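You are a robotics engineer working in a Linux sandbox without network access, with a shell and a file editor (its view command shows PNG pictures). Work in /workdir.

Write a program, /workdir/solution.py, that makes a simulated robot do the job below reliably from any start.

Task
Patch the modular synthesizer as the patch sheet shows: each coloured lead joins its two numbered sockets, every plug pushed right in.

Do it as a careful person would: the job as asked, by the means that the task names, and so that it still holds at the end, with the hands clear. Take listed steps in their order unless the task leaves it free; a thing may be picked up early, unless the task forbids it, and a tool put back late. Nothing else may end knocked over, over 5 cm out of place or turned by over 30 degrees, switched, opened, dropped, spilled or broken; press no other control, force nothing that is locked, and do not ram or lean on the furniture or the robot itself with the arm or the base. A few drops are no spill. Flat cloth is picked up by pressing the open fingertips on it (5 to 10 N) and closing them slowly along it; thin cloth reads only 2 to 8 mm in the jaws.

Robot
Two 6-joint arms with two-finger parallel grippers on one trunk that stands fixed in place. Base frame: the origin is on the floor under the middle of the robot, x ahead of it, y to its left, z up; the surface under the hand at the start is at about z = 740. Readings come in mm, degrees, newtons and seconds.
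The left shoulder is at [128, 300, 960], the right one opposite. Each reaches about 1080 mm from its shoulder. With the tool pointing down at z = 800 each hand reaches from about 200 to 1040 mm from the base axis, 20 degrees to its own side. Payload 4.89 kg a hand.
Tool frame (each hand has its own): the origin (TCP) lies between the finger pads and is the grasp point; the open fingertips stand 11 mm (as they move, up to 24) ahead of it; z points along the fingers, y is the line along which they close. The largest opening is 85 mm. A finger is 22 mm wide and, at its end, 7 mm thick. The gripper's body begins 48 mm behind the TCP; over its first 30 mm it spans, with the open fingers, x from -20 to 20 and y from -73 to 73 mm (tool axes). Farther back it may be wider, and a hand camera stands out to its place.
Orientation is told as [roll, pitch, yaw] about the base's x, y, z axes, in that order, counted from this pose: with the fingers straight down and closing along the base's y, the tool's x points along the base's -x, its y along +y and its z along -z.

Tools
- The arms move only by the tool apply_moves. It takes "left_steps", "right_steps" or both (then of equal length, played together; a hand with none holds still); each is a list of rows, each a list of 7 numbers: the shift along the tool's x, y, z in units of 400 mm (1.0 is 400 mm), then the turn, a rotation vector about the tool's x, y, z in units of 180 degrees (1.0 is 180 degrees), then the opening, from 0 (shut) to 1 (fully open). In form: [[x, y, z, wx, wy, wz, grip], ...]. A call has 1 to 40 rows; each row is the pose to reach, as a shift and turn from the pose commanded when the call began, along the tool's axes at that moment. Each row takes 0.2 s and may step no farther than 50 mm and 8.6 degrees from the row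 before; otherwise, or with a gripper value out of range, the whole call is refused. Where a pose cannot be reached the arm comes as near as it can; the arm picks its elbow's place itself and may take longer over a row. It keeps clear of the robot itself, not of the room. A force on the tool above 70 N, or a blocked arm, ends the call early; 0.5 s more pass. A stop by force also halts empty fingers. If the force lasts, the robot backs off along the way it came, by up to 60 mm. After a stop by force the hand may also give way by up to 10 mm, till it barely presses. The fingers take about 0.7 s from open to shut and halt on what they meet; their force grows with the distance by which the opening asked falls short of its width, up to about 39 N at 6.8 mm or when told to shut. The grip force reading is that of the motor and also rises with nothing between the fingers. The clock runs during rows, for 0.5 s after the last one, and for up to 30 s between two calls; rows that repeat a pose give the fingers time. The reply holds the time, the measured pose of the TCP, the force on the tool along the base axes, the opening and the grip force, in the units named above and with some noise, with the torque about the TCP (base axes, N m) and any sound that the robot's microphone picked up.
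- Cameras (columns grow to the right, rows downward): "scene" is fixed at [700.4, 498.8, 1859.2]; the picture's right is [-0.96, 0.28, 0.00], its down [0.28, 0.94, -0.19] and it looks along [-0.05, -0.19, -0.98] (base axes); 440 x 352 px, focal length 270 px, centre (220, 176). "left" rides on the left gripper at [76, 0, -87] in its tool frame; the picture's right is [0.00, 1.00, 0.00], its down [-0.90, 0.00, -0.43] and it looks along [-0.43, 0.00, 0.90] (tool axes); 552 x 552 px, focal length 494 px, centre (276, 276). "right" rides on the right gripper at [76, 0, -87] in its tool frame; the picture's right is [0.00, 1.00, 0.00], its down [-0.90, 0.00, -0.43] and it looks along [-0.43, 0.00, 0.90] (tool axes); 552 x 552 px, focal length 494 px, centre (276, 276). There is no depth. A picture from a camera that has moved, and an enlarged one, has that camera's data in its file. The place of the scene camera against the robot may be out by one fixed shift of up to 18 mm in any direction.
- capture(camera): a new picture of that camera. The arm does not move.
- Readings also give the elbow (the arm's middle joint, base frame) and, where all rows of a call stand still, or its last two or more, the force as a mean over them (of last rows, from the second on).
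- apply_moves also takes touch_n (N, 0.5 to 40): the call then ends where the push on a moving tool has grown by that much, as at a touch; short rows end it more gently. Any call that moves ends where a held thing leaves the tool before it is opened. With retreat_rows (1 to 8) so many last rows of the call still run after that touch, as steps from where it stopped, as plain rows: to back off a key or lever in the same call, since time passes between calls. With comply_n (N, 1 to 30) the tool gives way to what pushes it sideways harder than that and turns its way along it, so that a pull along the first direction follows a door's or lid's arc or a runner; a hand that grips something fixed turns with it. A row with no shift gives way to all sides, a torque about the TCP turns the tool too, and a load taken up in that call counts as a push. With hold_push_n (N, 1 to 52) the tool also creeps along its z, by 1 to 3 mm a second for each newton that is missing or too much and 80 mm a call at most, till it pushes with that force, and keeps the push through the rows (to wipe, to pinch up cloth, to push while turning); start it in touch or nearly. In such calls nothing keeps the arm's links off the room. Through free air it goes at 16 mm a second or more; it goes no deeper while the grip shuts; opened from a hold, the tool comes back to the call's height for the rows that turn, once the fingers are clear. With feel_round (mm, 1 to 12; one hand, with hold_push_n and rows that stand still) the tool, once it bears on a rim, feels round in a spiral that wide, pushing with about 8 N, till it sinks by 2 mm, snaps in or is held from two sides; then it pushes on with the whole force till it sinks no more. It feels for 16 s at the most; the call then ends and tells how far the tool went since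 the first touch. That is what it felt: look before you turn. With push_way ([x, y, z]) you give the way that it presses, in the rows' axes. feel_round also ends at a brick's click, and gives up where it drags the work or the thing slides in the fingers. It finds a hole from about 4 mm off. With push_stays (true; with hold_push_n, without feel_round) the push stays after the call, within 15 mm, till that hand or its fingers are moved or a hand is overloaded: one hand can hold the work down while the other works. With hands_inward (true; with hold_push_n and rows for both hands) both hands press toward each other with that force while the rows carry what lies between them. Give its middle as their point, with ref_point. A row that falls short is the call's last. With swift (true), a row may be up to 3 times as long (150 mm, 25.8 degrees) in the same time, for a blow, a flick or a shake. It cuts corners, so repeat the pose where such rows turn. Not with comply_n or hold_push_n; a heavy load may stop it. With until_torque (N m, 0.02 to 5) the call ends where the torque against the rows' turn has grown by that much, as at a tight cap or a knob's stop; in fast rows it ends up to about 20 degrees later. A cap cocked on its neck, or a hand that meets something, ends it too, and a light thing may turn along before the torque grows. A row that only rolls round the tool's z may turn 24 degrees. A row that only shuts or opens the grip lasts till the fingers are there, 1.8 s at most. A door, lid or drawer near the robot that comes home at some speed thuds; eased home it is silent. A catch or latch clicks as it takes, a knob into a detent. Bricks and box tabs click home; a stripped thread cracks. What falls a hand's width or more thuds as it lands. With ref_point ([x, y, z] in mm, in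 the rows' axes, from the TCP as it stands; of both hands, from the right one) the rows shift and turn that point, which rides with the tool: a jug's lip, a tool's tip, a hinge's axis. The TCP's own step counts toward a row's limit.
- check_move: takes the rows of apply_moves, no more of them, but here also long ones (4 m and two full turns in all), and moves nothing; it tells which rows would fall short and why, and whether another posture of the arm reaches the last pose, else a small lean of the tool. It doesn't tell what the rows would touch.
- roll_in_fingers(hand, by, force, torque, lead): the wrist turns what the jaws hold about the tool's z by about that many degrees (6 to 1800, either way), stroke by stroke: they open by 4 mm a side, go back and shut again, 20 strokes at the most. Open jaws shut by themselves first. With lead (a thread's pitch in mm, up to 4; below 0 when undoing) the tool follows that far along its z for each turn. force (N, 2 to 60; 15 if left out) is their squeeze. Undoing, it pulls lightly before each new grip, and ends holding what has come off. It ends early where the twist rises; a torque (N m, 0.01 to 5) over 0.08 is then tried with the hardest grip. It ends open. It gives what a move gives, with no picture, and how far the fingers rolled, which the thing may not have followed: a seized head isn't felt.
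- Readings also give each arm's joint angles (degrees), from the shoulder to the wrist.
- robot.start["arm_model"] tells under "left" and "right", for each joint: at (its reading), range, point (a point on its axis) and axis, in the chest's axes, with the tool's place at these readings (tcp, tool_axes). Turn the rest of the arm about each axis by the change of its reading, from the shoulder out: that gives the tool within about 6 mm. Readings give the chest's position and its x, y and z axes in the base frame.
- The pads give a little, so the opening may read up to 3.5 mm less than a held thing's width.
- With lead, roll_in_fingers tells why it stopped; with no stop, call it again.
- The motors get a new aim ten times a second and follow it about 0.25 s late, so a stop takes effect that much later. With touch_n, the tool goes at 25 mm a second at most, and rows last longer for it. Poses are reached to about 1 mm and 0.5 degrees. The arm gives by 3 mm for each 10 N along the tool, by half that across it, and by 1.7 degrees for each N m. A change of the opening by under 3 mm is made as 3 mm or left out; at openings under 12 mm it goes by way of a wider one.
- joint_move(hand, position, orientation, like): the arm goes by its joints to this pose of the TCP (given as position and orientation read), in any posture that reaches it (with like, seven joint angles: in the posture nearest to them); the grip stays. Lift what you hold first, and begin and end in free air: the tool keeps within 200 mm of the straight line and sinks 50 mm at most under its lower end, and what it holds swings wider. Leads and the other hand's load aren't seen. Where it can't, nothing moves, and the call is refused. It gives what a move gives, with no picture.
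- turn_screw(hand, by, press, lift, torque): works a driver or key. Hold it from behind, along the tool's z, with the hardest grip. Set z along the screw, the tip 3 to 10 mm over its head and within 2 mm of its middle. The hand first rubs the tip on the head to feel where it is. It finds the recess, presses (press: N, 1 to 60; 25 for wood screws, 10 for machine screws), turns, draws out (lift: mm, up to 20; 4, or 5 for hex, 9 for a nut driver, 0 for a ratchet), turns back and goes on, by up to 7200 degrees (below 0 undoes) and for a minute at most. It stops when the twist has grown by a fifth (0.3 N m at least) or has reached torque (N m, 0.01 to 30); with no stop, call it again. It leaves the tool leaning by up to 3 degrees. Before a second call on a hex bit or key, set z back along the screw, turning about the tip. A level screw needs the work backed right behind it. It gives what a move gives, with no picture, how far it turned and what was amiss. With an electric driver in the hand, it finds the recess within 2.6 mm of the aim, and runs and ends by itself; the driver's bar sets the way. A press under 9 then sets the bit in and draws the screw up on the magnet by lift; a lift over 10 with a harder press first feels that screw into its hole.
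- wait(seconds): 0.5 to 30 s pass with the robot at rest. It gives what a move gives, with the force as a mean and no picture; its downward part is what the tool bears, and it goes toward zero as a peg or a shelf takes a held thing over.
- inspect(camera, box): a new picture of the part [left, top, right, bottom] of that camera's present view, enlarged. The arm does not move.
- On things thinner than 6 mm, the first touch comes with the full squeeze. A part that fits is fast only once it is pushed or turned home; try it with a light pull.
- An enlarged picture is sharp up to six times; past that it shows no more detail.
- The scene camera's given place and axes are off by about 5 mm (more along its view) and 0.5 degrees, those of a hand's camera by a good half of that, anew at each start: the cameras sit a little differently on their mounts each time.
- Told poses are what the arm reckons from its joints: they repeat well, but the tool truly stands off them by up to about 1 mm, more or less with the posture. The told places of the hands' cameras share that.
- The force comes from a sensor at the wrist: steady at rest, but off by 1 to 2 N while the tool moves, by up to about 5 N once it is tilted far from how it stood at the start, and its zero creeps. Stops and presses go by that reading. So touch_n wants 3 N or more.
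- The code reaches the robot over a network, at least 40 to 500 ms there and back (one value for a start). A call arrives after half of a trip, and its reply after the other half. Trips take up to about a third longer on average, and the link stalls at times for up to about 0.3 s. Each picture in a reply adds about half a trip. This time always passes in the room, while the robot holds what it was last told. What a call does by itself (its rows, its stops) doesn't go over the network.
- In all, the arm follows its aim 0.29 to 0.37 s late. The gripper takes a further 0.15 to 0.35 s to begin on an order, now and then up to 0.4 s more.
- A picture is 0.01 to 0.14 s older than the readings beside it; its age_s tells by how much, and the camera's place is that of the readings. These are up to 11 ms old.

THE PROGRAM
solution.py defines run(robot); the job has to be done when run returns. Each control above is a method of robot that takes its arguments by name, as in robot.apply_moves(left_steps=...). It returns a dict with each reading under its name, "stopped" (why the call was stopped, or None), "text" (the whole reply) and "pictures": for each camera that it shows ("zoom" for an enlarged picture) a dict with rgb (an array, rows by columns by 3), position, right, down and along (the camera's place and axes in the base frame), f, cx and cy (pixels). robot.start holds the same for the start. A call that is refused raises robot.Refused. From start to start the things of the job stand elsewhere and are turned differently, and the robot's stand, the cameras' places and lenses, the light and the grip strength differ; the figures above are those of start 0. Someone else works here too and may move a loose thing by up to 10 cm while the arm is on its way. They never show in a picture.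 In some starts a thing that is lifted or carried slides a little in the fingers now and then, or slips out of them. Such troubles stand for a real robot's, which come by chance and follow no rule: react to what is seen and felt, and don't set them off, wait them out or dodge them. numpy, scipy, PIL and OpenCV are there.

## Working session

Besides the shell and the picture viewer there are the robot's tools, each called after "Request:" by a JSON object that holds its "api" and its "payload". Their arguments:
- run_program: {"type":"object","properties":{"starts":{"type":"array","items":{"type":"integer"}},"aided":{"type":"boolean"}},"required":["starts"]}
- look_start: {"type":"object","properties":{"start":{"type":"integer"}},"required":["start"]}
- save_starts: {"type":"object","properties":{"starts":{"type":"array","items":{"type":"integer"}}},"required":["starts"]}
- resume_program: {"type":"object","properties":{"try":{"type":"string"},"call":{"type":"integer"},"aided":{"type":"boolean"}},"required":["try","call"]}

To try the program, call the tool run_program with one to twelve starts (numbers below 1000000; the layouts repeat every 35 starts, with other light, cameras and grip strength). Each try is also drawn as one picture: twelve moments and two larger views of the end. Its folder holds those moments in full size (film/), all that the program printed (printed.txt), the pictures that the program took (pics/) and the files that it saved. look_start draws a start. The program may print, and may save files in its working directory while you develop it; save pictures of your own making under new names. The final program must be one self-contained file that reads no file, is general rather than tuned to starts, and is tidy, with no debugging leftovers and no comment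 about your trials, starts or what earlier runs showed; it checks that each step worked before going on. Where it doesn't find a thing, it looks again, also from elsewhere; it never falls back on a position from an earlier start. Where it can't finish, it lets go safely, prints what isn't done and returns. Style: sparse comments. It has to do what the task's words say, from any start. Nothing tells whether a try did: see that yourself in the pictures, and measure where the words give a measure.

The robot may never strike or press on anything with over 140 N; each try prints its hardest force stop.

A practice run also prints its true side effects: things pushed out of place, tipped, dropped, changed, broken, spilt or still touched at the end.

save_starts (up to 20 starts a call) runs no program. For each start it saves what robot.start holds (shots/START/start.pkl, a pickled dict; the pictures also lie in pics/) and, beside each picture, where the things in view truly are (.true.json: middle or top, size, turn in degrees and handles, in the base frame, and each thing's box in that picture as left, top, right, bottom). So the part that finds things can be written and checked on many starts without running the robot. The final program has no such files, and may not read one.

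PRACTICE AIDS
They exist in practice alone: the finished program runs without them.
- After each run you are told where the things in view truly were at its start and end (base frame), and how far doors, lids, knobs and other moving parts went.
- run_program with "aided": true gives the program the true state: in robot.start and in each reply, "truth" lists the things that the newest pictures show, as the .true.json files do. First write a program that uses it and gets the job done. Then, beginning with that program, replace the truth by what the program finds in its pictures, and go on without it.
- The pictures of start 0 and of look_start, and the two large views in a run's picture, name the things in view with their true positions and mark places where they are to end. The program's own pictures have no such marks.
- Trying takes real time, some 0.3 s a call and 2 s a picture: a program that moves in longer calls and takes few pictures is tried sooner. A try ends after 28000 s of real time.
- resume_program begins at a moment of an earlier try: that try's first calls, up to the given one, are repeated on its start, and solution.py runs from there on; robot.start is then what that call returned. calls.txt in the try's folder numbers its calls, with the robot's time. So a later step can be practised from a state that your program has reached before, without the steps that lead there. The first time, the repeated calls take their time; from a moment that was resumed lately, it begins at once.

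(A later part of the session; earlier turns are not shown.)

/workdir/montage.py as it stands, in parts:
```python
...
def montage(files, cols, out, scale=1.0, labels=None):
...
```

Request:
{"api": "run_program", "payload": {"starts": [1,3,5,7,9,13,16,18,20,22,24,30]}}

```text
start 1: the program ran to its end; ended at 44 s after 31 calls; force stops 0; side effects: none; picture: runs/008_start1/film.png
truly, at the start (base frame, mm): blue synthesizer lead middle [453.0, 228.0, 749.0]; blue synthesizer plug middle [565.0, 156.0, 753.0], turned -132.0 degrees; blue synthesizer plug middle [537.0, 126.0, 753.0], turned -132.0 degrees; red synthesizer lead middle [882.0, 671.0, 749.0]; red synthesizer plug middle [985.0, 589.0, 753.0], turned -137.0 degrees; red synthesizer plug middle [955.0, 561.0, 753.0], turned -137.0 degrees; purple synthesizer lead middle [399.0, 166.0, 749.0]; purple synthesizer plug middle [510.0, 95.0, 753.0], turned -132.0 degrees; purple synthesizer plug middle [483.0, 65.0, 753.0], turned -132.0 degrees; green synthesizer lead middle [822.0, 616.0, 749.0]; green synthesizer plug middle [925.0, 533.0, 753.0], turned -137.0 degrees; green synthesizer plug middle [895.0, 506.0, 753.0], turned -137.0 degrees; white synthesizer lead middle [344.0, 105.0, 749.0]; white synthesizer plug middle [455.0, 34.0, 753.0], turned -132.0 degrees; white synthesizer plug middle [428.0, 3.0, 753.0], turned -132.0 degrees; yellow synthesizer lead middle [761.0, 560.0, 749.0]
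truly, at the end (base frame, mm): blue synthesizer lead middle [453.0, 228.0, 749.0]; blue synthesizer plug middle [565.0, 156.0, 753.0], turned -132.0 degrees; blue synthesizer plug middle [537.0, 126.0, 753.0], turned -132.0 degrees; red synthesizer lead middle [882.0, 671.0, 749.0]; red synthesizer plug middle [985.0, 589.0, 753.0], turned -137.0 degrees; red synthesizer plug middle [955.0, 561.0, 753.0], turned -137.0 degrees; purple synthesizer lead middle [399.0, 166.0, 749.0]; purple synthesizer plug middle [510.0, 95.0, 753.0], turned -132.0 degrees; purple synthesizer plug middle [483.0, 65.0, 753.0], turned -132.0 degrees; green synthesizer lead middle [822.0, 616.0, 749.0]; green synthesizer plug middle [925.0, 533.0, 753.0], turned -137.0 degrees; green synthesizer plug middle [895.0, 506.0, 753.0], turned -137.0 degrees; white synthesizer lead middle [344.0, 105.0, 749.0]; white synthesizer plug middle [455.0, 34.0, 753.0], turned -132.0 degrees; white synthesizer plug middle [428.0, 3.0, 753.0], turned -132.0 degrees; yellow synthesizer lead middle [761.0, 560.0, 749.0]

start 3: the program ran to its end; ended at 47 s after 31 calls; force stops 0; side effects: none; picture: runs/008_start3/film.png
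truly, at the start (base frame, mm): blue synthesizer lead middle [461.0, 245.0, 749.0]; blue synthesizer plug middle [568.0, 168.0, 753.0], turned -135.0 degrees; blue synthesizer plug middle [539.0, 139.0, 753.0], turned -135.0 degrees; red synthesizer lead middle [905.0, 678.0, 749.0]; red synthesizer plug middle [1005.0, 592.0, 753.0], turned -140.0 degrees; red synthesizer plug middle [974.0, 566.0, 753.0], turned -140.0 degrees; purple synthesizer lead middle [403.0, 187.0, 749.0]; purple synthesizer plug middle [510.0, 110.0, 753.0], turned -135.0 degrees; purple synthesizer plug middle [482.0, 81.0, 753.0], turned -135.0 degrees; green synthesizer lead middle [842.0, 625.0, 749.0]; green synthesizer plug middle [942.0, 539.0, 753.0], turned -140.0 degrees; green synthesizer plug middle [911.0, 513.0, 753.0], turned -140.0 degrees; white synthesizer lead middle [346.0, 128.0, 749.0]; white synthesizer plug middle [453.0, 51.0, 753.0], turned -135.0 degrees; white synthesizer plug middle [424.0, 22.0, 753.0], turned -135.0 degrees; yellow synthesizer lead middle [780.0, 572.0, 749.0]
truly, at the end (base frame, mm): blue synthesizer lead middle [461.0, 245.0, 749.0]; blue synthesizer plug middle [568.0, 168.0, 753.0], turned -135.0 degrees; blue synthesizer plug middle [539.0, 139.0, 753.0], turned -135.0 degrees; red synthesizer lead middle [905.0, 678.0, 749.0]; red synthesizer plug middle [1005.0, 592.0, 753.0], turned -140.0 degrees; red synthesizer plug middle [974.0, 566.0, 753.0], turned -140.0 degrees; purple synthesizer lead middle [403.0, 187.0, 749.0]; purple synthesizer plug middle [510.0, 110.0, 753.0], turned -135.0 degrees; purple synthesizer plug middle [482.0, 81.0, 753.0], turned -135.0 degrees; green synthesizer lead middle [842.0, 625.0, 749.0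]; green synthesizer plug middle [942.0, 539.0, 753.0], turned -140.0 degrees; green synthesizer plug middle [911.0, 513.0, 753.0], turned -140.0 degrees; white synthesizer lead middle [346.0, 128.0, 749.0]; white synthesizer plug middle [453.0, 51.0, 753.0], turned -135.0 degrees; white synthesizer plug middle [424.0, 22.0, 753.0], turned -135.0 degrees; yellow synthesizer lead middle [780.0, 572.0, 749.0]

start 5: the program ran to its end; ended at 40 s after 31 calls; force stops 0; side effects: none; picture: runs/008_start5/film.png
truly, at the start (base frame, mm): blue synthesizer lead middle [513.0, 208.0, 749.0]; blue synthesizer plug middle [611.0, 120.0, 753.0], turned -141.0 degrees; blue synthesizer plug middle [580.0, 94.0, 753.0], turned -141.0 degrees; red synthesizer lead middle [923.0, 633.0, 749.0]; red synthesizer plug middle [1028.0, 553.0, 753.0], turned -136.0 degrees; red synthesizer plug middle [999.0, 525.0, 753.0], turned -136.0 degrees; purple synthesizer lead middle [449.0, 156.0, 749.0]; purple synthesizer plug middle [548.0, 68.0, 753.0], turned -141.0 degrees; purple synthesizer plug middle [516.0, 42.0, 753.0], turned -141.0 degrees; green synthesizer lead middle [864.0, 576.0, 749.0]; green synthesizer plug middle [969.0, 496.0, 753.0], turned -136.0 degrees; green synthesizer plug middle [940.0, 468.0, 753.0], turned -136.0 degrees; white synthesizer lead middle [386.0, 104.0, 749.0]; white synthesizer plug middle [484.0, 16.0, 753.0], turned -141.0 degrees; white synthesizer plug middle [453.0, -10.0, 753.0], turned -141.0 degrees; yellow synthesizer lead middle [805.0, 519.0, 749.0]
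truly, at the end (base frame, mm): blue synthesizer plug middle [611.0, 120.0, 753.0], turned -141.0 degrees; blue synthesizer plug middle [580.0, 94.0, 753.0], turned -141.0 degrees; red synthesizer lead middle [923.0, 633.0, 749.0]; red synthesizer plug middle [1028.0, 553.0, 753.0], turned -136.0 degrees; red synthesizer plug middle [999.0, 525.0, 753.0], turned -136.0 degrees; purple synthesizer lead middle [449.0, 156.0, 749.0]; purple synthesizer plug middle [548.0, 68.0, 753.0], turned -141.0 degrees; purple synthesizer plug middle [516.0, 42.0, 753.0], turned -141.0 degrees; green synthesizer lead middle [864.0, 576.0, 749.0]; green synthesizer plug middle [969.0, 496.0, 753.0], turned -136.0 degrees; green synthesizer plug middle [940.0, 468.0, 753.0], turned -136.0 degrees; white synthesizer lead middle [386.0, 104.0, 749.0]; white synthesizer plug middle [484.0, 16.0, 753.0], turned -141.0 degrees; white synthesizer plug middle [453.0, -10.0, 753.0], turned -141.0 degrees; yellow synthesizer lead middle [805.0, 519.0, 749.0]; yellow synthesizer plug middle [911.0, 439.0, 753.0], turned -136.0 degrees

start 7: the program ran to its end; ended at 38 s after 31 calls; force stops 0; side effects: none; picture: runs/008_start7/film.png
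truly, at the start (base frame, mm): blue synthesizer lead middle [513.0, 283.0, 749.0]; blue synthesizer plug middle [621.0, 206.0, 753.0], turned -135.0 degrees; blue synthesizer plug middle [592.0, 177.0, 753.0], turned -135.0 degrees; red synthesizer lead middle [926.0, 701.0, 749.0]; red synthesizer plug middle [1035.0, 627.0, 753.0], turned -133.0 degrees; red synthesizer plug middle [1007.0, 597.0, 753.0], turned -133.0 degrees; purple synthesizer lead middle [456.0, 225.0, 749.0]; purple synthesizer plug middle [563.0, 148.0, 753.0], turned -135.0 degrees; purple synthesizer plug middle [534.0, 119.0, 753.0], turned -135.0 degrees; green synthesizer lead middle [870.0, 642.0, 749.0]; green synthesizer plug middle [979.0, 567.0, 753.0], turned -133.0 degrees; green synthesizer plug middle [951.0, 537.0, 753.0], turned -133.0 degrees; white synthesizer lead middle [398.0, 166.0, 749.0]; white synthesizer plug middle [505.0, 89.0, 753.0], turned -135.0 degrees; white synthesizer plug middle [477.0, 60.0, 753.0], turned -135.0 degrees; yellow synthesizer lead middle [813.0, 582.0, 749.0]
truly, at the end (base frame, mm): blue synthesizer plug middle [621.0, 206.0, 753.0], turned -135.0 degrees; blue synthesizer plug middle [592.0, 177.0, 753.0], turned -135.0 degrees; red synthesizer lead middle [926.0, 701.0, 749.0]; red synthesizer plug middle [1035.0, 627.0, 753.0], turned -133.0 degrees; red synthesizer plug middle [1007.0, 597.0, 753.0], turned -133.0 degrees; purple synthesizer lead middle [456.0, 225.0, 749.0]; purple synthesizer plug middle [563.0, 148.0, 753.0], turned -135.0 degrees; purple synthesizer plug middle [534.0, 119.0, 753.0], turned -135.0 degrees; green synthesizer lead middle [870.0, 642.0, 749.0]; green synthesizer plug middle [979.0, 567.0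, 753.0], turned -133.0 degrees; green synthesizer plug middle [951.0, 537.0, 753.0], turned -133.0 degrees; white synthesizer lead middle [398.0, 166.0, 749.0]; white synthesizer plug middle [505.0, 89.0, 753.0], turned -135.0 degrees; white synthesizer plug middle [477.0, 60.0, 753.0], turned -135.0 degrees; yellow synthesizer lead middle [813.0, 582.0, 749.0]; yellow synthesizer plug middle [922.0, 507.0, 753.0], turned -133.0 degrees

start 9: the program ran to its end; ended at 42 s after 31 calls; force stops 0; side effects: none; picture: runs/008_start9/film.png
truly, at the start (base frame, mm): blue synthesizer lead middle [514.0, 198.0, 749.0]; blue synthesizer plug middle [619.0, 117.0, 753.0], turned -137.0 degrees; blue synthesizer plug middle [589.0, 89.0, 753.0], turned -137.0 degrees; red synthesizer lead middle [924.0, 648.0, 749.0]; red synthesizer plug middle [1034.0, 573.0, 753.0], turned -133.0 degrees; red synthesizer plug middle [1006.0, 544.0, 753.0], turned -133.0 degrees; purple synthesizer lead middle [455.0, 142.0, 749.0]; purple synthesizer plug middle [559.0, 61.0, 753.0], turned -137.0 degrees; purple synthesizer plug middle [529.0, 33.0, 753.0], turned -137.0 degrees; green synthesizer lead middle [868.0, 588.0, 749.0]; green synthesizer plug middle [978.0, 513.0, 753.0], turned -133.0 degrees; green synthesizer plug middle [950.0, 484.0, 753.0], turned -133.0 degrees; white synthesizer lead middle [395.0, 86.0, 749.0]; white synthesizer plug middle [499.0, 5.0, 753.0], turned -137.0 degrees; white synthesizer plug middle [470.0, -23.0, 753.0], turned -137.0 degrees; yellow synthesizer lead middle [812.0, 528.0, 749.0]
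truly, at the end (base frame, mm): blue synthesizer lead middle [514.0, 198.0, 749.0]; blue synthesizer plug middle [619.0, 117.0, 753.0], turned -137.0 degrees; blue synthesizer plug middle [589.0, 89.0, 753.0], turned -137.0 degrees; red synthesizer lead middle [924.0, 648.0, 749.0]; red synthesizer plug middle [1034.0, 573.0, 753.0], turned -133.0 degrees; red synthesizer plug middle [1006.0, 544.0, 753.0], turned -133.0 degrees; purple synthesizer lead middle [455.0, 142.0, 749.0]; purple synthesizer plug middle [559.0, 61.0, 753.0], turned -137.0 degrees; purple synthesizer plug middle [529.0, 33.0, 753.0], turned -137.0 degrees; green synthesizer lead middle [868.0, 588.0, 749.0]; green synthesizer plug middle [978.0, 513.0, 753.0], turned -133.0 degrees; green synthesizer plug middle [950.0, 484.0, 753.0], turned -133.0 degrees; white synthesizer lead middle [395.0, 86.0, 749.0]; white synthesizer plug middle [499.0, 5.0, 753.0], turned -137.0 degrees; white synthesizer plug middle [470.0, -23.0, 753.0], turned -137.0 degrees; yellow synthesizer lead middle [812.0, 528.0, 749.0]

start 13: the program ran to its end; ended at 41 s after 31 calls; force stops 0; side effects: none; picture: runs/008_start13/film.png
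truly, at the start (base frame, mm): blue synthesizer lead middle [456.0, 305.0, 749.0]; blue synthesizer plug middle [564.0, 229.0, 753.0], turned -134.0 degrees; blue synthesizer plug middle [535.0, 200.0, 753.0], turned -134.0 degrees; red synthesizer lead middle [906.0, 751.0, 749.0]; red synthesizer plug middle [1011.0, 670.0, 753.0], turned -137.0 degrees; red synthesizer plug middle [981.0, 642.0, 753.0], turned -137.0 degrees; purple synthesizer lead middle [399.0, 247.0, 749.0]; purple synthesizer plug middle [506.0, 170.0, 753.0], turned -134.0 degrees; purple synthesizer plug middle [478.0, 141.0, 753.0], turned -134.0 degrees; green synthesizer lead middle [847.0, 695.0, 749.0]; green synthesizer plug middle [951.0, 614.0, 753.0], turned -137.0 degrees; green synthesizer plug middle [921.0, 586.0, 753.0], turned -137.0 degrees; white synthesizer lead middle [342.0, 188.0, 749.0]; white synthesizer plug middle [449.0, 112.0, 753.0], turned -134.0 degrees; white synthesizer plug middle [420.0, 83.0, 753.0], turned -134.0 degrees; yellow synthesizer lead middle [787.0, 639.0, 749.0]
truly, at the end (base frame, mm): red synthesizer lead middle [906.0, 751.0, 749.0]; red synthesizer plug middle [1011.0, 670.0, 753.0], turned -137.0 degrees; red synthesizer plug middle [981.0, 642.0, 753.0], turned -137.0 degrees; purple synthesizer lead middle [399.0, 247.0, 749.0]; purple synthesizer plug middle [478.0, 141.0, 753.0], turned -134.0 degrees; green synthesizer lead middle [847.0, 695.0, 749.0]; green synthesizer plug middle [951.0, 614.0, 753.0], turned -137.0 degrees; green synthesizer plug middle [921.0, 586.0, 753.0], turned -137.0 degrees; white synthesizer lead middle [342.0, 188.0, 749.0]; white synthesizer plug middle [449.0, 112.0, 753.0], turned -134.0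 degrees; white synthesizer plug middle [420.0, 83.0, 753.0], turned -134.0 degrees; yellow synthesizer lead middle [787.0, 639.0, 749.0]; yellow synthesizer plug middle [891.0, 558.0, 753.0], turned -137.0 degrees; yellow synthesizer plug middle [861.0, 530.0, 753.0], turned -137.0 degrees; modular synthesizer middle [831.0, 258.0, 806.0], turned -135.0 degrees; right lead tray middle [428.0, 219.0, 746.0], turned -134.0 degrees

start 16: the program ran to its end; ended at 35 s after 31 calls; force stops 0; side effects: none; picture: runs/008_start16/film.png
truly, at the start (base frame, mm): blue synthesizer lead middle [445.0, 237.0, 749.0]; blue synthesizer plug middle [559.0, 170.0, 753.0], turned -130.0 degrees; blue synthesizer plug middle [533.0, 138.0, 753.0], turned -130.0 degrees; red synthesizer lead middle [899.0, 659.0, 749.0]; red synthesizer plug middle [1006.0, 581.0, 753.0], turned -135.0 degrees; red synthesizer plug middle [977.0, 552.0, 753.0], turned -135.0 degrees; purple synthesizer lead middle [393.0, 174.0, 749.0]; purple synthesizer plug middle [506.0, 107.0, 753.0], turned -130.0 degrees; purple synthesizer plug middle [480.0, 75.0, 753.0], turned -130.0 degrees; green synthesizer lead middle [841.0, 601.0, 749.0]; green synthesizer plug middle [948.0, 523.0, 753.0], turned -135.0 degrees; green synthesizer plug middle [919.0, 495.0, 753.0], turned -135.0 degrees; white synthesizer lead middle [341.0, 111.0, 749.0]; white synthesizer plug middle [454.0, 44.0, 753.0], turned -130.0 degrees; white synthesizer plug middle [428.0, 12.0, 753.0], turned -130.0 degrees; yellow synthesizer lead middle [783.0, 543.0, 749.0]
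truly, at the end (base frame, mm): blue synthesizer lead middle [445.0, 237.0, 749.0]; blue synthesizer plug middle [559.0, 170.0, 753.0], turned -130.0 degrees; blue synthesizer plug middle [533.0, 138.0, 753.0], turned -130.0 degrees; red synthesizer lead middle [899.0, 659.0, 749.0]; red synthesizer plug middle [1006.0, 581.0, 753.0], turned -135.0 degrees; red synthesizer plug middle [977.0, 552.0, 753.0], turned -135.0 degrees; purple synthesizer lead middle [393.0, 174.0, 749.0]; purple synthesizer plug middle [506.0, 107.0, 753.0], turned -130.0 degrees; purple synthesizer plug middle [480.0, 75.0, 753.0], turned -130.0 degrees; green synthesizer lead middle [841.0, 601.0, 749.0]; green synthesizer plug middle [948.0, 523.0, 753.0], turned -135.0 degrees; green synthesizer plug middle [919.0, 495.0, 753.0], turned -135.0 degrees; white synthesizer lead middle [341.0, 111.0, 749.0]; white synthesizer plug middle [454.0, 44.0, 753.0], turned -130.0 degrees; white synthesizer plug middle [428.0, 12.0, 753.0], turned -130.0 degrees; yellow synthesizer lead middle [783.0, 543.0, 749.0]

start 18: the program ran to its end; ended at 45 s after 31 calls; force stops 0; side effects: none; picture: runs/008_start18/film.png
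truly, at the start (base frame, mm): blue synthesizer lead middle [458.0, 246.0, 749.0]; blue synthesizer plug middle [566.0, 170.0, 753.0], turned -134.0 degrees; blue synthesizer plug middle [538.0, 140.0, 753.0], turned -134.0 degrees; red synthesizer lead middle [901.0, 675.0, 749.0]; red synthesizer plug middle [1005.0, 594.0, 753.0], turned -136.0 degrees; red synthesizer plug middle [976.0, 566.0, 753.0], turned -136.0 degrees; purple synthesizer lead middle [401.0, 187.0, 749.0]; purple synthesizer plug middle [509.0, 111.0, 753.0], turned -134.0 degrees; purple synthesizer plug middle [481.0, 82.0, 753.0], turned -134.0 degrees; green synthesizer lead middle [841.0, 618.0, 749.0]; green synthesizer plug middle [946.0, 538.0, 753.0], turned -136.0 degrees; green synthesizer plug middle [916.0, 510.0, 753.0], turned -136.0 degrees; white synthesizer lead middle [344.0, 128.0, 749.0]; white synthesizer plug middle [452.0, 52.0, 753.0], turned -134.0 degrees; white synthesizer plug middle [424.0, 22.0, 753.0], turned -134.0 degrees; yellow synthesizer lead middle [782.0, 562.0, 749.0]
truly, at the end (base frame, mm): blue synthesizer lead middle [458.0, 246.0, 749.0]; blue synthesizer plug middle [566.0, 170.0, 753.0], turned -134.0 degrees; blue synthesizer plug middle [538.0, 140.0, 753.0], turned -134.0 degrees; red synthesizer lead middle [901.0, 675.0, 749.0]; red synthesizer plug middle [1005.0, 594.0, 753.0], turned -136.0 degrees; red synthesizer plug middle [976.0, 566.0, 753.0], turned -136.0 degrees; purple synthesizer lead middle [401.0, 187.0, 749.0]; purple synthesizer plug middle [509.0, 111.0, 753.0], turned -134.0 degrees; purple synthesizer plug middle [481.0, 82.0, 753.0], turned -134.0 degrees; green synthesizer lead middle [841.0, 618.0, 749.0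]; green synthesizer plug middle [946.0, 538.0, 753.0], turned -136.0 degrees; green synthesizer plug middle [916.0, 510.0, 753.0], turned -136.0 degrees; white synthesizer lead middle [344.0, 128.0, 749.0]; white synthesizer plug middle [452.0, 52.0, 753.0], turned -134.0 degrees; yellow synthesizer lead middle [782.0, 562.0, 749.0]; yellow synthesizer plug middle [887.0, 481.0, 753.0], turned -136.0 degrees

start 20: the program ran to its end; ended at 47 s after 31 calls; force stops 0; side effects: none; picture: runs/008_start20/film.png
truly, at the start (base frame, mm): blue synthesizer lead middle [491.0, 197.0, 749.0]; blue synthesizer plug middle [600.0, 122.0, 753.0], turned -133.0 degrees; blue synthesizer plug middle [572.0, 92.0, 753.0], turned -133.0 degrees; red synthesizer lead middle [930.0, 635.0, 749.0]; purple synthesizer lead middle [435.0, 137.0, 749.0]; purple synthesizer plug middle [543.0, 62.0, 753.0], turned -133.0 degrees; purple synthesizer plug middle [515.0, 33.0, 753.0], turned -133.0 degrees; green synthesizer lead middle [874.0, 574.0, 749.0]; white synthesizer lead middle [378.0, 78.0, 749.0]; white synthesizer plug middle [487.0, 3.0, 753.0], turned -133.0 degrees; white synthesizer plug middle [459.0, -27.0, 753.0], turned -133.0 degrees; yellow synthesizer lead middle [819.0, 514.0, 749.0]; yellow synthesizer plug middle [929.0, 441.0, 753.0], turned -132.0 degrees; yellow synthesizer plug middle [901.0, 411.0, 753.0], turned -132.0 degrees; right lead tray middle [464.0, 109.0, 746.0], turned -133.0 degrees
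truly, at the end (base frame, mm): blue synthesizer lead middle [491.0, 197.0, 749.0]; purple synthesizer lead middle [435.0, 137.0, 749.0]; purple synthesizer plug middle [515.0, 33.0, 753.0], turned -133.0 degrees; white synthesizer lead middle [378.0, 78.0, 749.0]; white synthesizer plug middle [487.0, 3.0, 753.0], turned -133.0 degrees; white synthesizer plug middle [459.0, -27.0, 753.0], turned -133.0 degrees; modular synthesizer middle [866.0, 152.0, 806.0], turned -135.0 degrees; left lead tray middle [904.0, 547.0, 746.0], turned -132.0 degrees; right lead tray middle [464.0, 109.0, 746.0], turned -133.0 degrees; coiled lead middle [834.0, -311.0, 1130.0], turned -45.0 degrees

start 22: the program ran to its end; ended at 34 s after 31 calls; force stops 0; side effects: none; picture: runs/008_start22/film.png
truly, at the start (base frame, mm): blue synthesizer lead middle [473.0, 244.0, 749.0]; blue synthesizer plug middle [582.0, 169.0, 753.0], turned -134.0 degrees; blue synthesizer plug middle [554.0, 139.0, 753.0], turned -134.0 degrees; red synthesizer lead middle [893.0, 681.0, 749.0]; red synthesizer plug middle [998.0, 601.0, 753.0], turned -136.0 degrees; red synthesizer plug middle [968.0, 573.0, 753.0], turned -136.0 degrees; purple synthesizer lead middle [417.0, 185.0, 749.0]; purple synthesizer plug middle [525.0, 109.0, 753.0], turned -134.0 degrees; purple synthesizer plug middle [497.0, 80.0, 753.0], turned -134.0 degrees; green synthesizer lead middle [834.0, 624.0, 749.0]; green synthesizer plug middle [938.0, 544.0, 753.0], turned -136.0 degrees; green synthesizer plug middle [909.0, 516.0, 753.0], turned -136.0 degrees; white synthesizer lead middle [360.0, 126.0, 749.0]; white synthesizer plug middle [468.0, 50.0, 753.0], turned -134.0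 degrees; white synthesizer plug middle [440.0, 21.0, 753.0], turned -134.0 degrees; yellow synthesizer lead middle [774.0, 568.0, 749.0]
truly, at the end (base frame, mm): blue synthesizer lead middle [473.0, 244.0, 749.0]; blue synthesizer plug middle [582.0, 169.0, 753.0], turned -134.0 degrees; blue synthesizer plug middle [554.0, 139.0, 753.0], turned -134.0 degrees; red synthesizer lead middle [893.0, 681.0, 749.0]; red synthesizer plug middle [998.0, 601.0, 753.0], turned -136.0 degrees; red synthesizer plug middle [968.0, 573.0, 753.0], turned -136.0 degrees; purple synthesizer lead middle [417.0, 185.0, 749.0]; purple synthesizer plug middle [525.0, 109.0, 753.0], turned -134.0 degrees; purple synthesizer plug middle [497.0, 80.0, 753.0], turned -134.0 degrees; green synthesizer lead middle [834.0, 624.0, 749.0]; green synthesizer plug middle [938.0, 544.0, 753.0], turned -136.0 degrees; green synthesizer plug middle [909.0, 516.0, 753.0], turned -136.0 degrees; white synthesizer lead middle [360.0, 126.0, 749.0]; yellow synthesizer lead middle [774.0, 568.0, 749.0]; yellow synthesizer plug middle [879.0, 487.0, 753.0], turned -136.0 degrees; yellow synthesizer plug middle [850.0, 459.0, 753.0], turned -136.0 degrees

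start 24: the program ran to its end; ended at 34 s after 31 calls; force stops 0; side effects: none; picture: runs/008_start24/film.png
truly, at the start (base frame, mm): blue synthesizer lead middle [522.0, 285.0, 749.0]; blue synthesizer plug middle [623.0, 200.0, 753.0], turned -139.0 degrees; blue synthesizer plug middle [592.0, 174.0, 753.0], turned -139.0 degrees; red synthesizer lead middle [927.0, 701.0, 749.0]; red synthesizer plug middle [1033.0, 622.0, 753.0], turned -136.0 degrees; red synthesizer plug middle [1004.0, 594.0, 753.0], turned -136.0 degrees; purple synthesizer lead middle [460.0, 232.0, 749.0]; purple synthesizer plug middle [561.0, 147.0, 753.0], turned -139.0 degrees; purple synthesizer plug middle [530.0, 120.0, 753.0], turned -139.0 degrees; green synthesizer lead middle [869.0, 644.0, 749.0]; green synthesizer plug middle [974.0, 565.0, 753.0], turned -136.0 degrees; green synthesizer plug middle [945.0, 536.0, 753.0], turned -136.0 degrees; white synthesizer lead middle [398.0, 178.0, 749.0]; white synthesizer plug middle [499.0, 93.0, 753.0], turned -139.0 degrees; white synthesizer plug middle [468.0, 66.0, 753.0], turned -139.0 degrees; yellow synthesizer lead middle [810.0, 586.0, 749.0]
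truly, at the end (base frame, mm): blue synthesizer lead middle [522.0, 285.0, 749.0]; blue synthesizer plug middle [623.0, 200.0, 753.0], turned -139.0 degrees; red synthesizer lead middle [927.0, 701.0, 749.0]; red synthesizer plug middle [1033.0, 622.0, 753.0], turned -136.0 degrees; red synthesizer plug middle [1004.0, 594.0, 753.0], turned -136.0 degrees; green synthesizer lead middle [869.0, 644.0, 749.0]; green synthesizer plug middle [974.0, 565.0, 753.0], turned -136.0 degrees; green synthesizer plug middle [945.0, 536.0, 753.0], turned -136.0 degrees; white synthesizer plug middle [499.0, 93.0, 753.0], turned -139.0 degrees; white synthesizer plug middle [468.0, 66.0, 753.0], turned -139.0 degrees; yellow synthesizer lead middle [810.0, 586.0, 749.0]; yellow synthesizer plug middle [916.0, 507.0, 753.0], turned -136.0 degrees; yellow synthesizer plug middle [887.0, 479.0, 753.0], turned -136.0 degrees; right lead tray middle [487.0, 201.0, 746.0], turned -139.0 degrees; modular synthesizer middle [866.0, 223.0, 806.0], turned -135.0 degrees; left lead tray middle [897.0, 615.0, 746.0], turned -136.0 degrees

start 30: the program ran to its end; ended at 38 s after 31 calls; force stops 0; side effects: none; picture: runs/008_start30/film.png
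truly, at the start (base frame, mm): blue synthesizer lead middle [473.0, 232.0, 749.0]; blue synthesizer plug middle [572.0, 146.0, 753.0], turned -140.0 degrees; blue synthesizer plug middle [541.0, 119.0, 753.0], turned -140.0 degrees; red synthesizer lead middle [899.0, 659.0, 749.0]; red synthesizer plug middle [1006.0, 581.0, 753.0], turned -135.0 degrees; red synthesizer plug middle [977.0, 552.0, 753.0], turned -135.0 degrees; purple synthesizer lead middle [410.0, 180.0, 749.0]; purple synthesizer plug middle [510.0, 93.0, 753.0], turned -140.0 degrees; purple synthesizer plug middle [478.0, 67.0, 753.0], turned -140.0 degrees; green synthesizer lead middle [841.0, 601.0, 749.0]; green synthesizer plug middle [948.0, 523.0, 753.0], turned -135.0 degrees; green synthesizer plug middle [919.0, 495.0, 753.0], turned -135.0 degrees; white synthesizer lead middle [347.0, 127.0, 749.0]; white synthesizer plug middle [447.0, 40.0, 753.0], turned -140.0 degrees; white synthesizer plug middle [415.0, 14.0, 753.0], turned -140.0 degrees; yellow synthesizer lead middle [783.0, 543.0, 749.0]
truly, at the end (base frame, mm): blue synthesizer lead middle [473.0, 232.0, 749.0]; blue synthesizer plug middle [572.0, 146.0, 753.0], turned -140.0 degrees; blue synthesizer plug middle [541.0, 119.0, 753.0], turned -140.0 degrees; red synthesizer lead middle [899.0, 659.0, 749.0]; red synthesizer plug middle [1006.0, 581.0, 753.0], turned -135.0 degrees; red synthesizer plug middle [977.0, 552.0, 753.0], turned -135.0 degrees; purple synthesizer lead middle [410.0, 180.0, 749.0]; purple synthesizer plug middle [510.0, 93.0, 753.0], turned -140.0 degrees; purple synthesizer plug middle [478.0, 67.0, 753.0], turned -140.0 degrees; green synthesizer lead middle [841.0, 601.0, 749.0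]; green synthesizer plug middle [948.0, 523.0, 753.0], turned -135.0 degrees; green synthesizer plug middle [919.0, 495.0, 753.0], turned -135.0 degrees; white synthesizer lead middle [347.0, 127.0, 749.0]; white synthesizer plug middle [447.0, 40.0, 753.0], turned -140.0 degrees; white synthesizer plug middle [415.0, 14.0, 753.0], turned -140.0 degrees; yellow synthesizer lead middle [783.0, 543.0, 749.0]
```

```bash
cd /workdir; ls runs; cat > logs.py <<'E'
import pickle,glob,re
def load(d):
    L=pickle.load(open(d+'/log.pkl','rb'))
    return [(t,list(r['pictures'].values())[0]) for t,r in L if r.get('pictures')]
def runs(a,b): return [d for d in sorted(glob.glob('/workdir/runs/*')) if a<=int(d.split('/')[-1].split('_')[0])<=b]
E
python3 - <<'E'
from logs import *; from montage import montage
D=runs(8,19)
P=load(D[0]); montage([p['rgb'] for t,p in P],5,'view/a.png',0.68,[t for t,p in P])
montage([load(d)[2][1]['rgb'] for d in D],4,'view/b.png',0.85,[d[-8:] for d in D])
E
```

```text
003_start0
004_start0
005_start0
006_start0
007_start0
008_start1
008_start13
008_start16
008_start18
008_start20
008_start22
008_start24
008_start3
008_start30
008_start5
008_start7
008_start9
```

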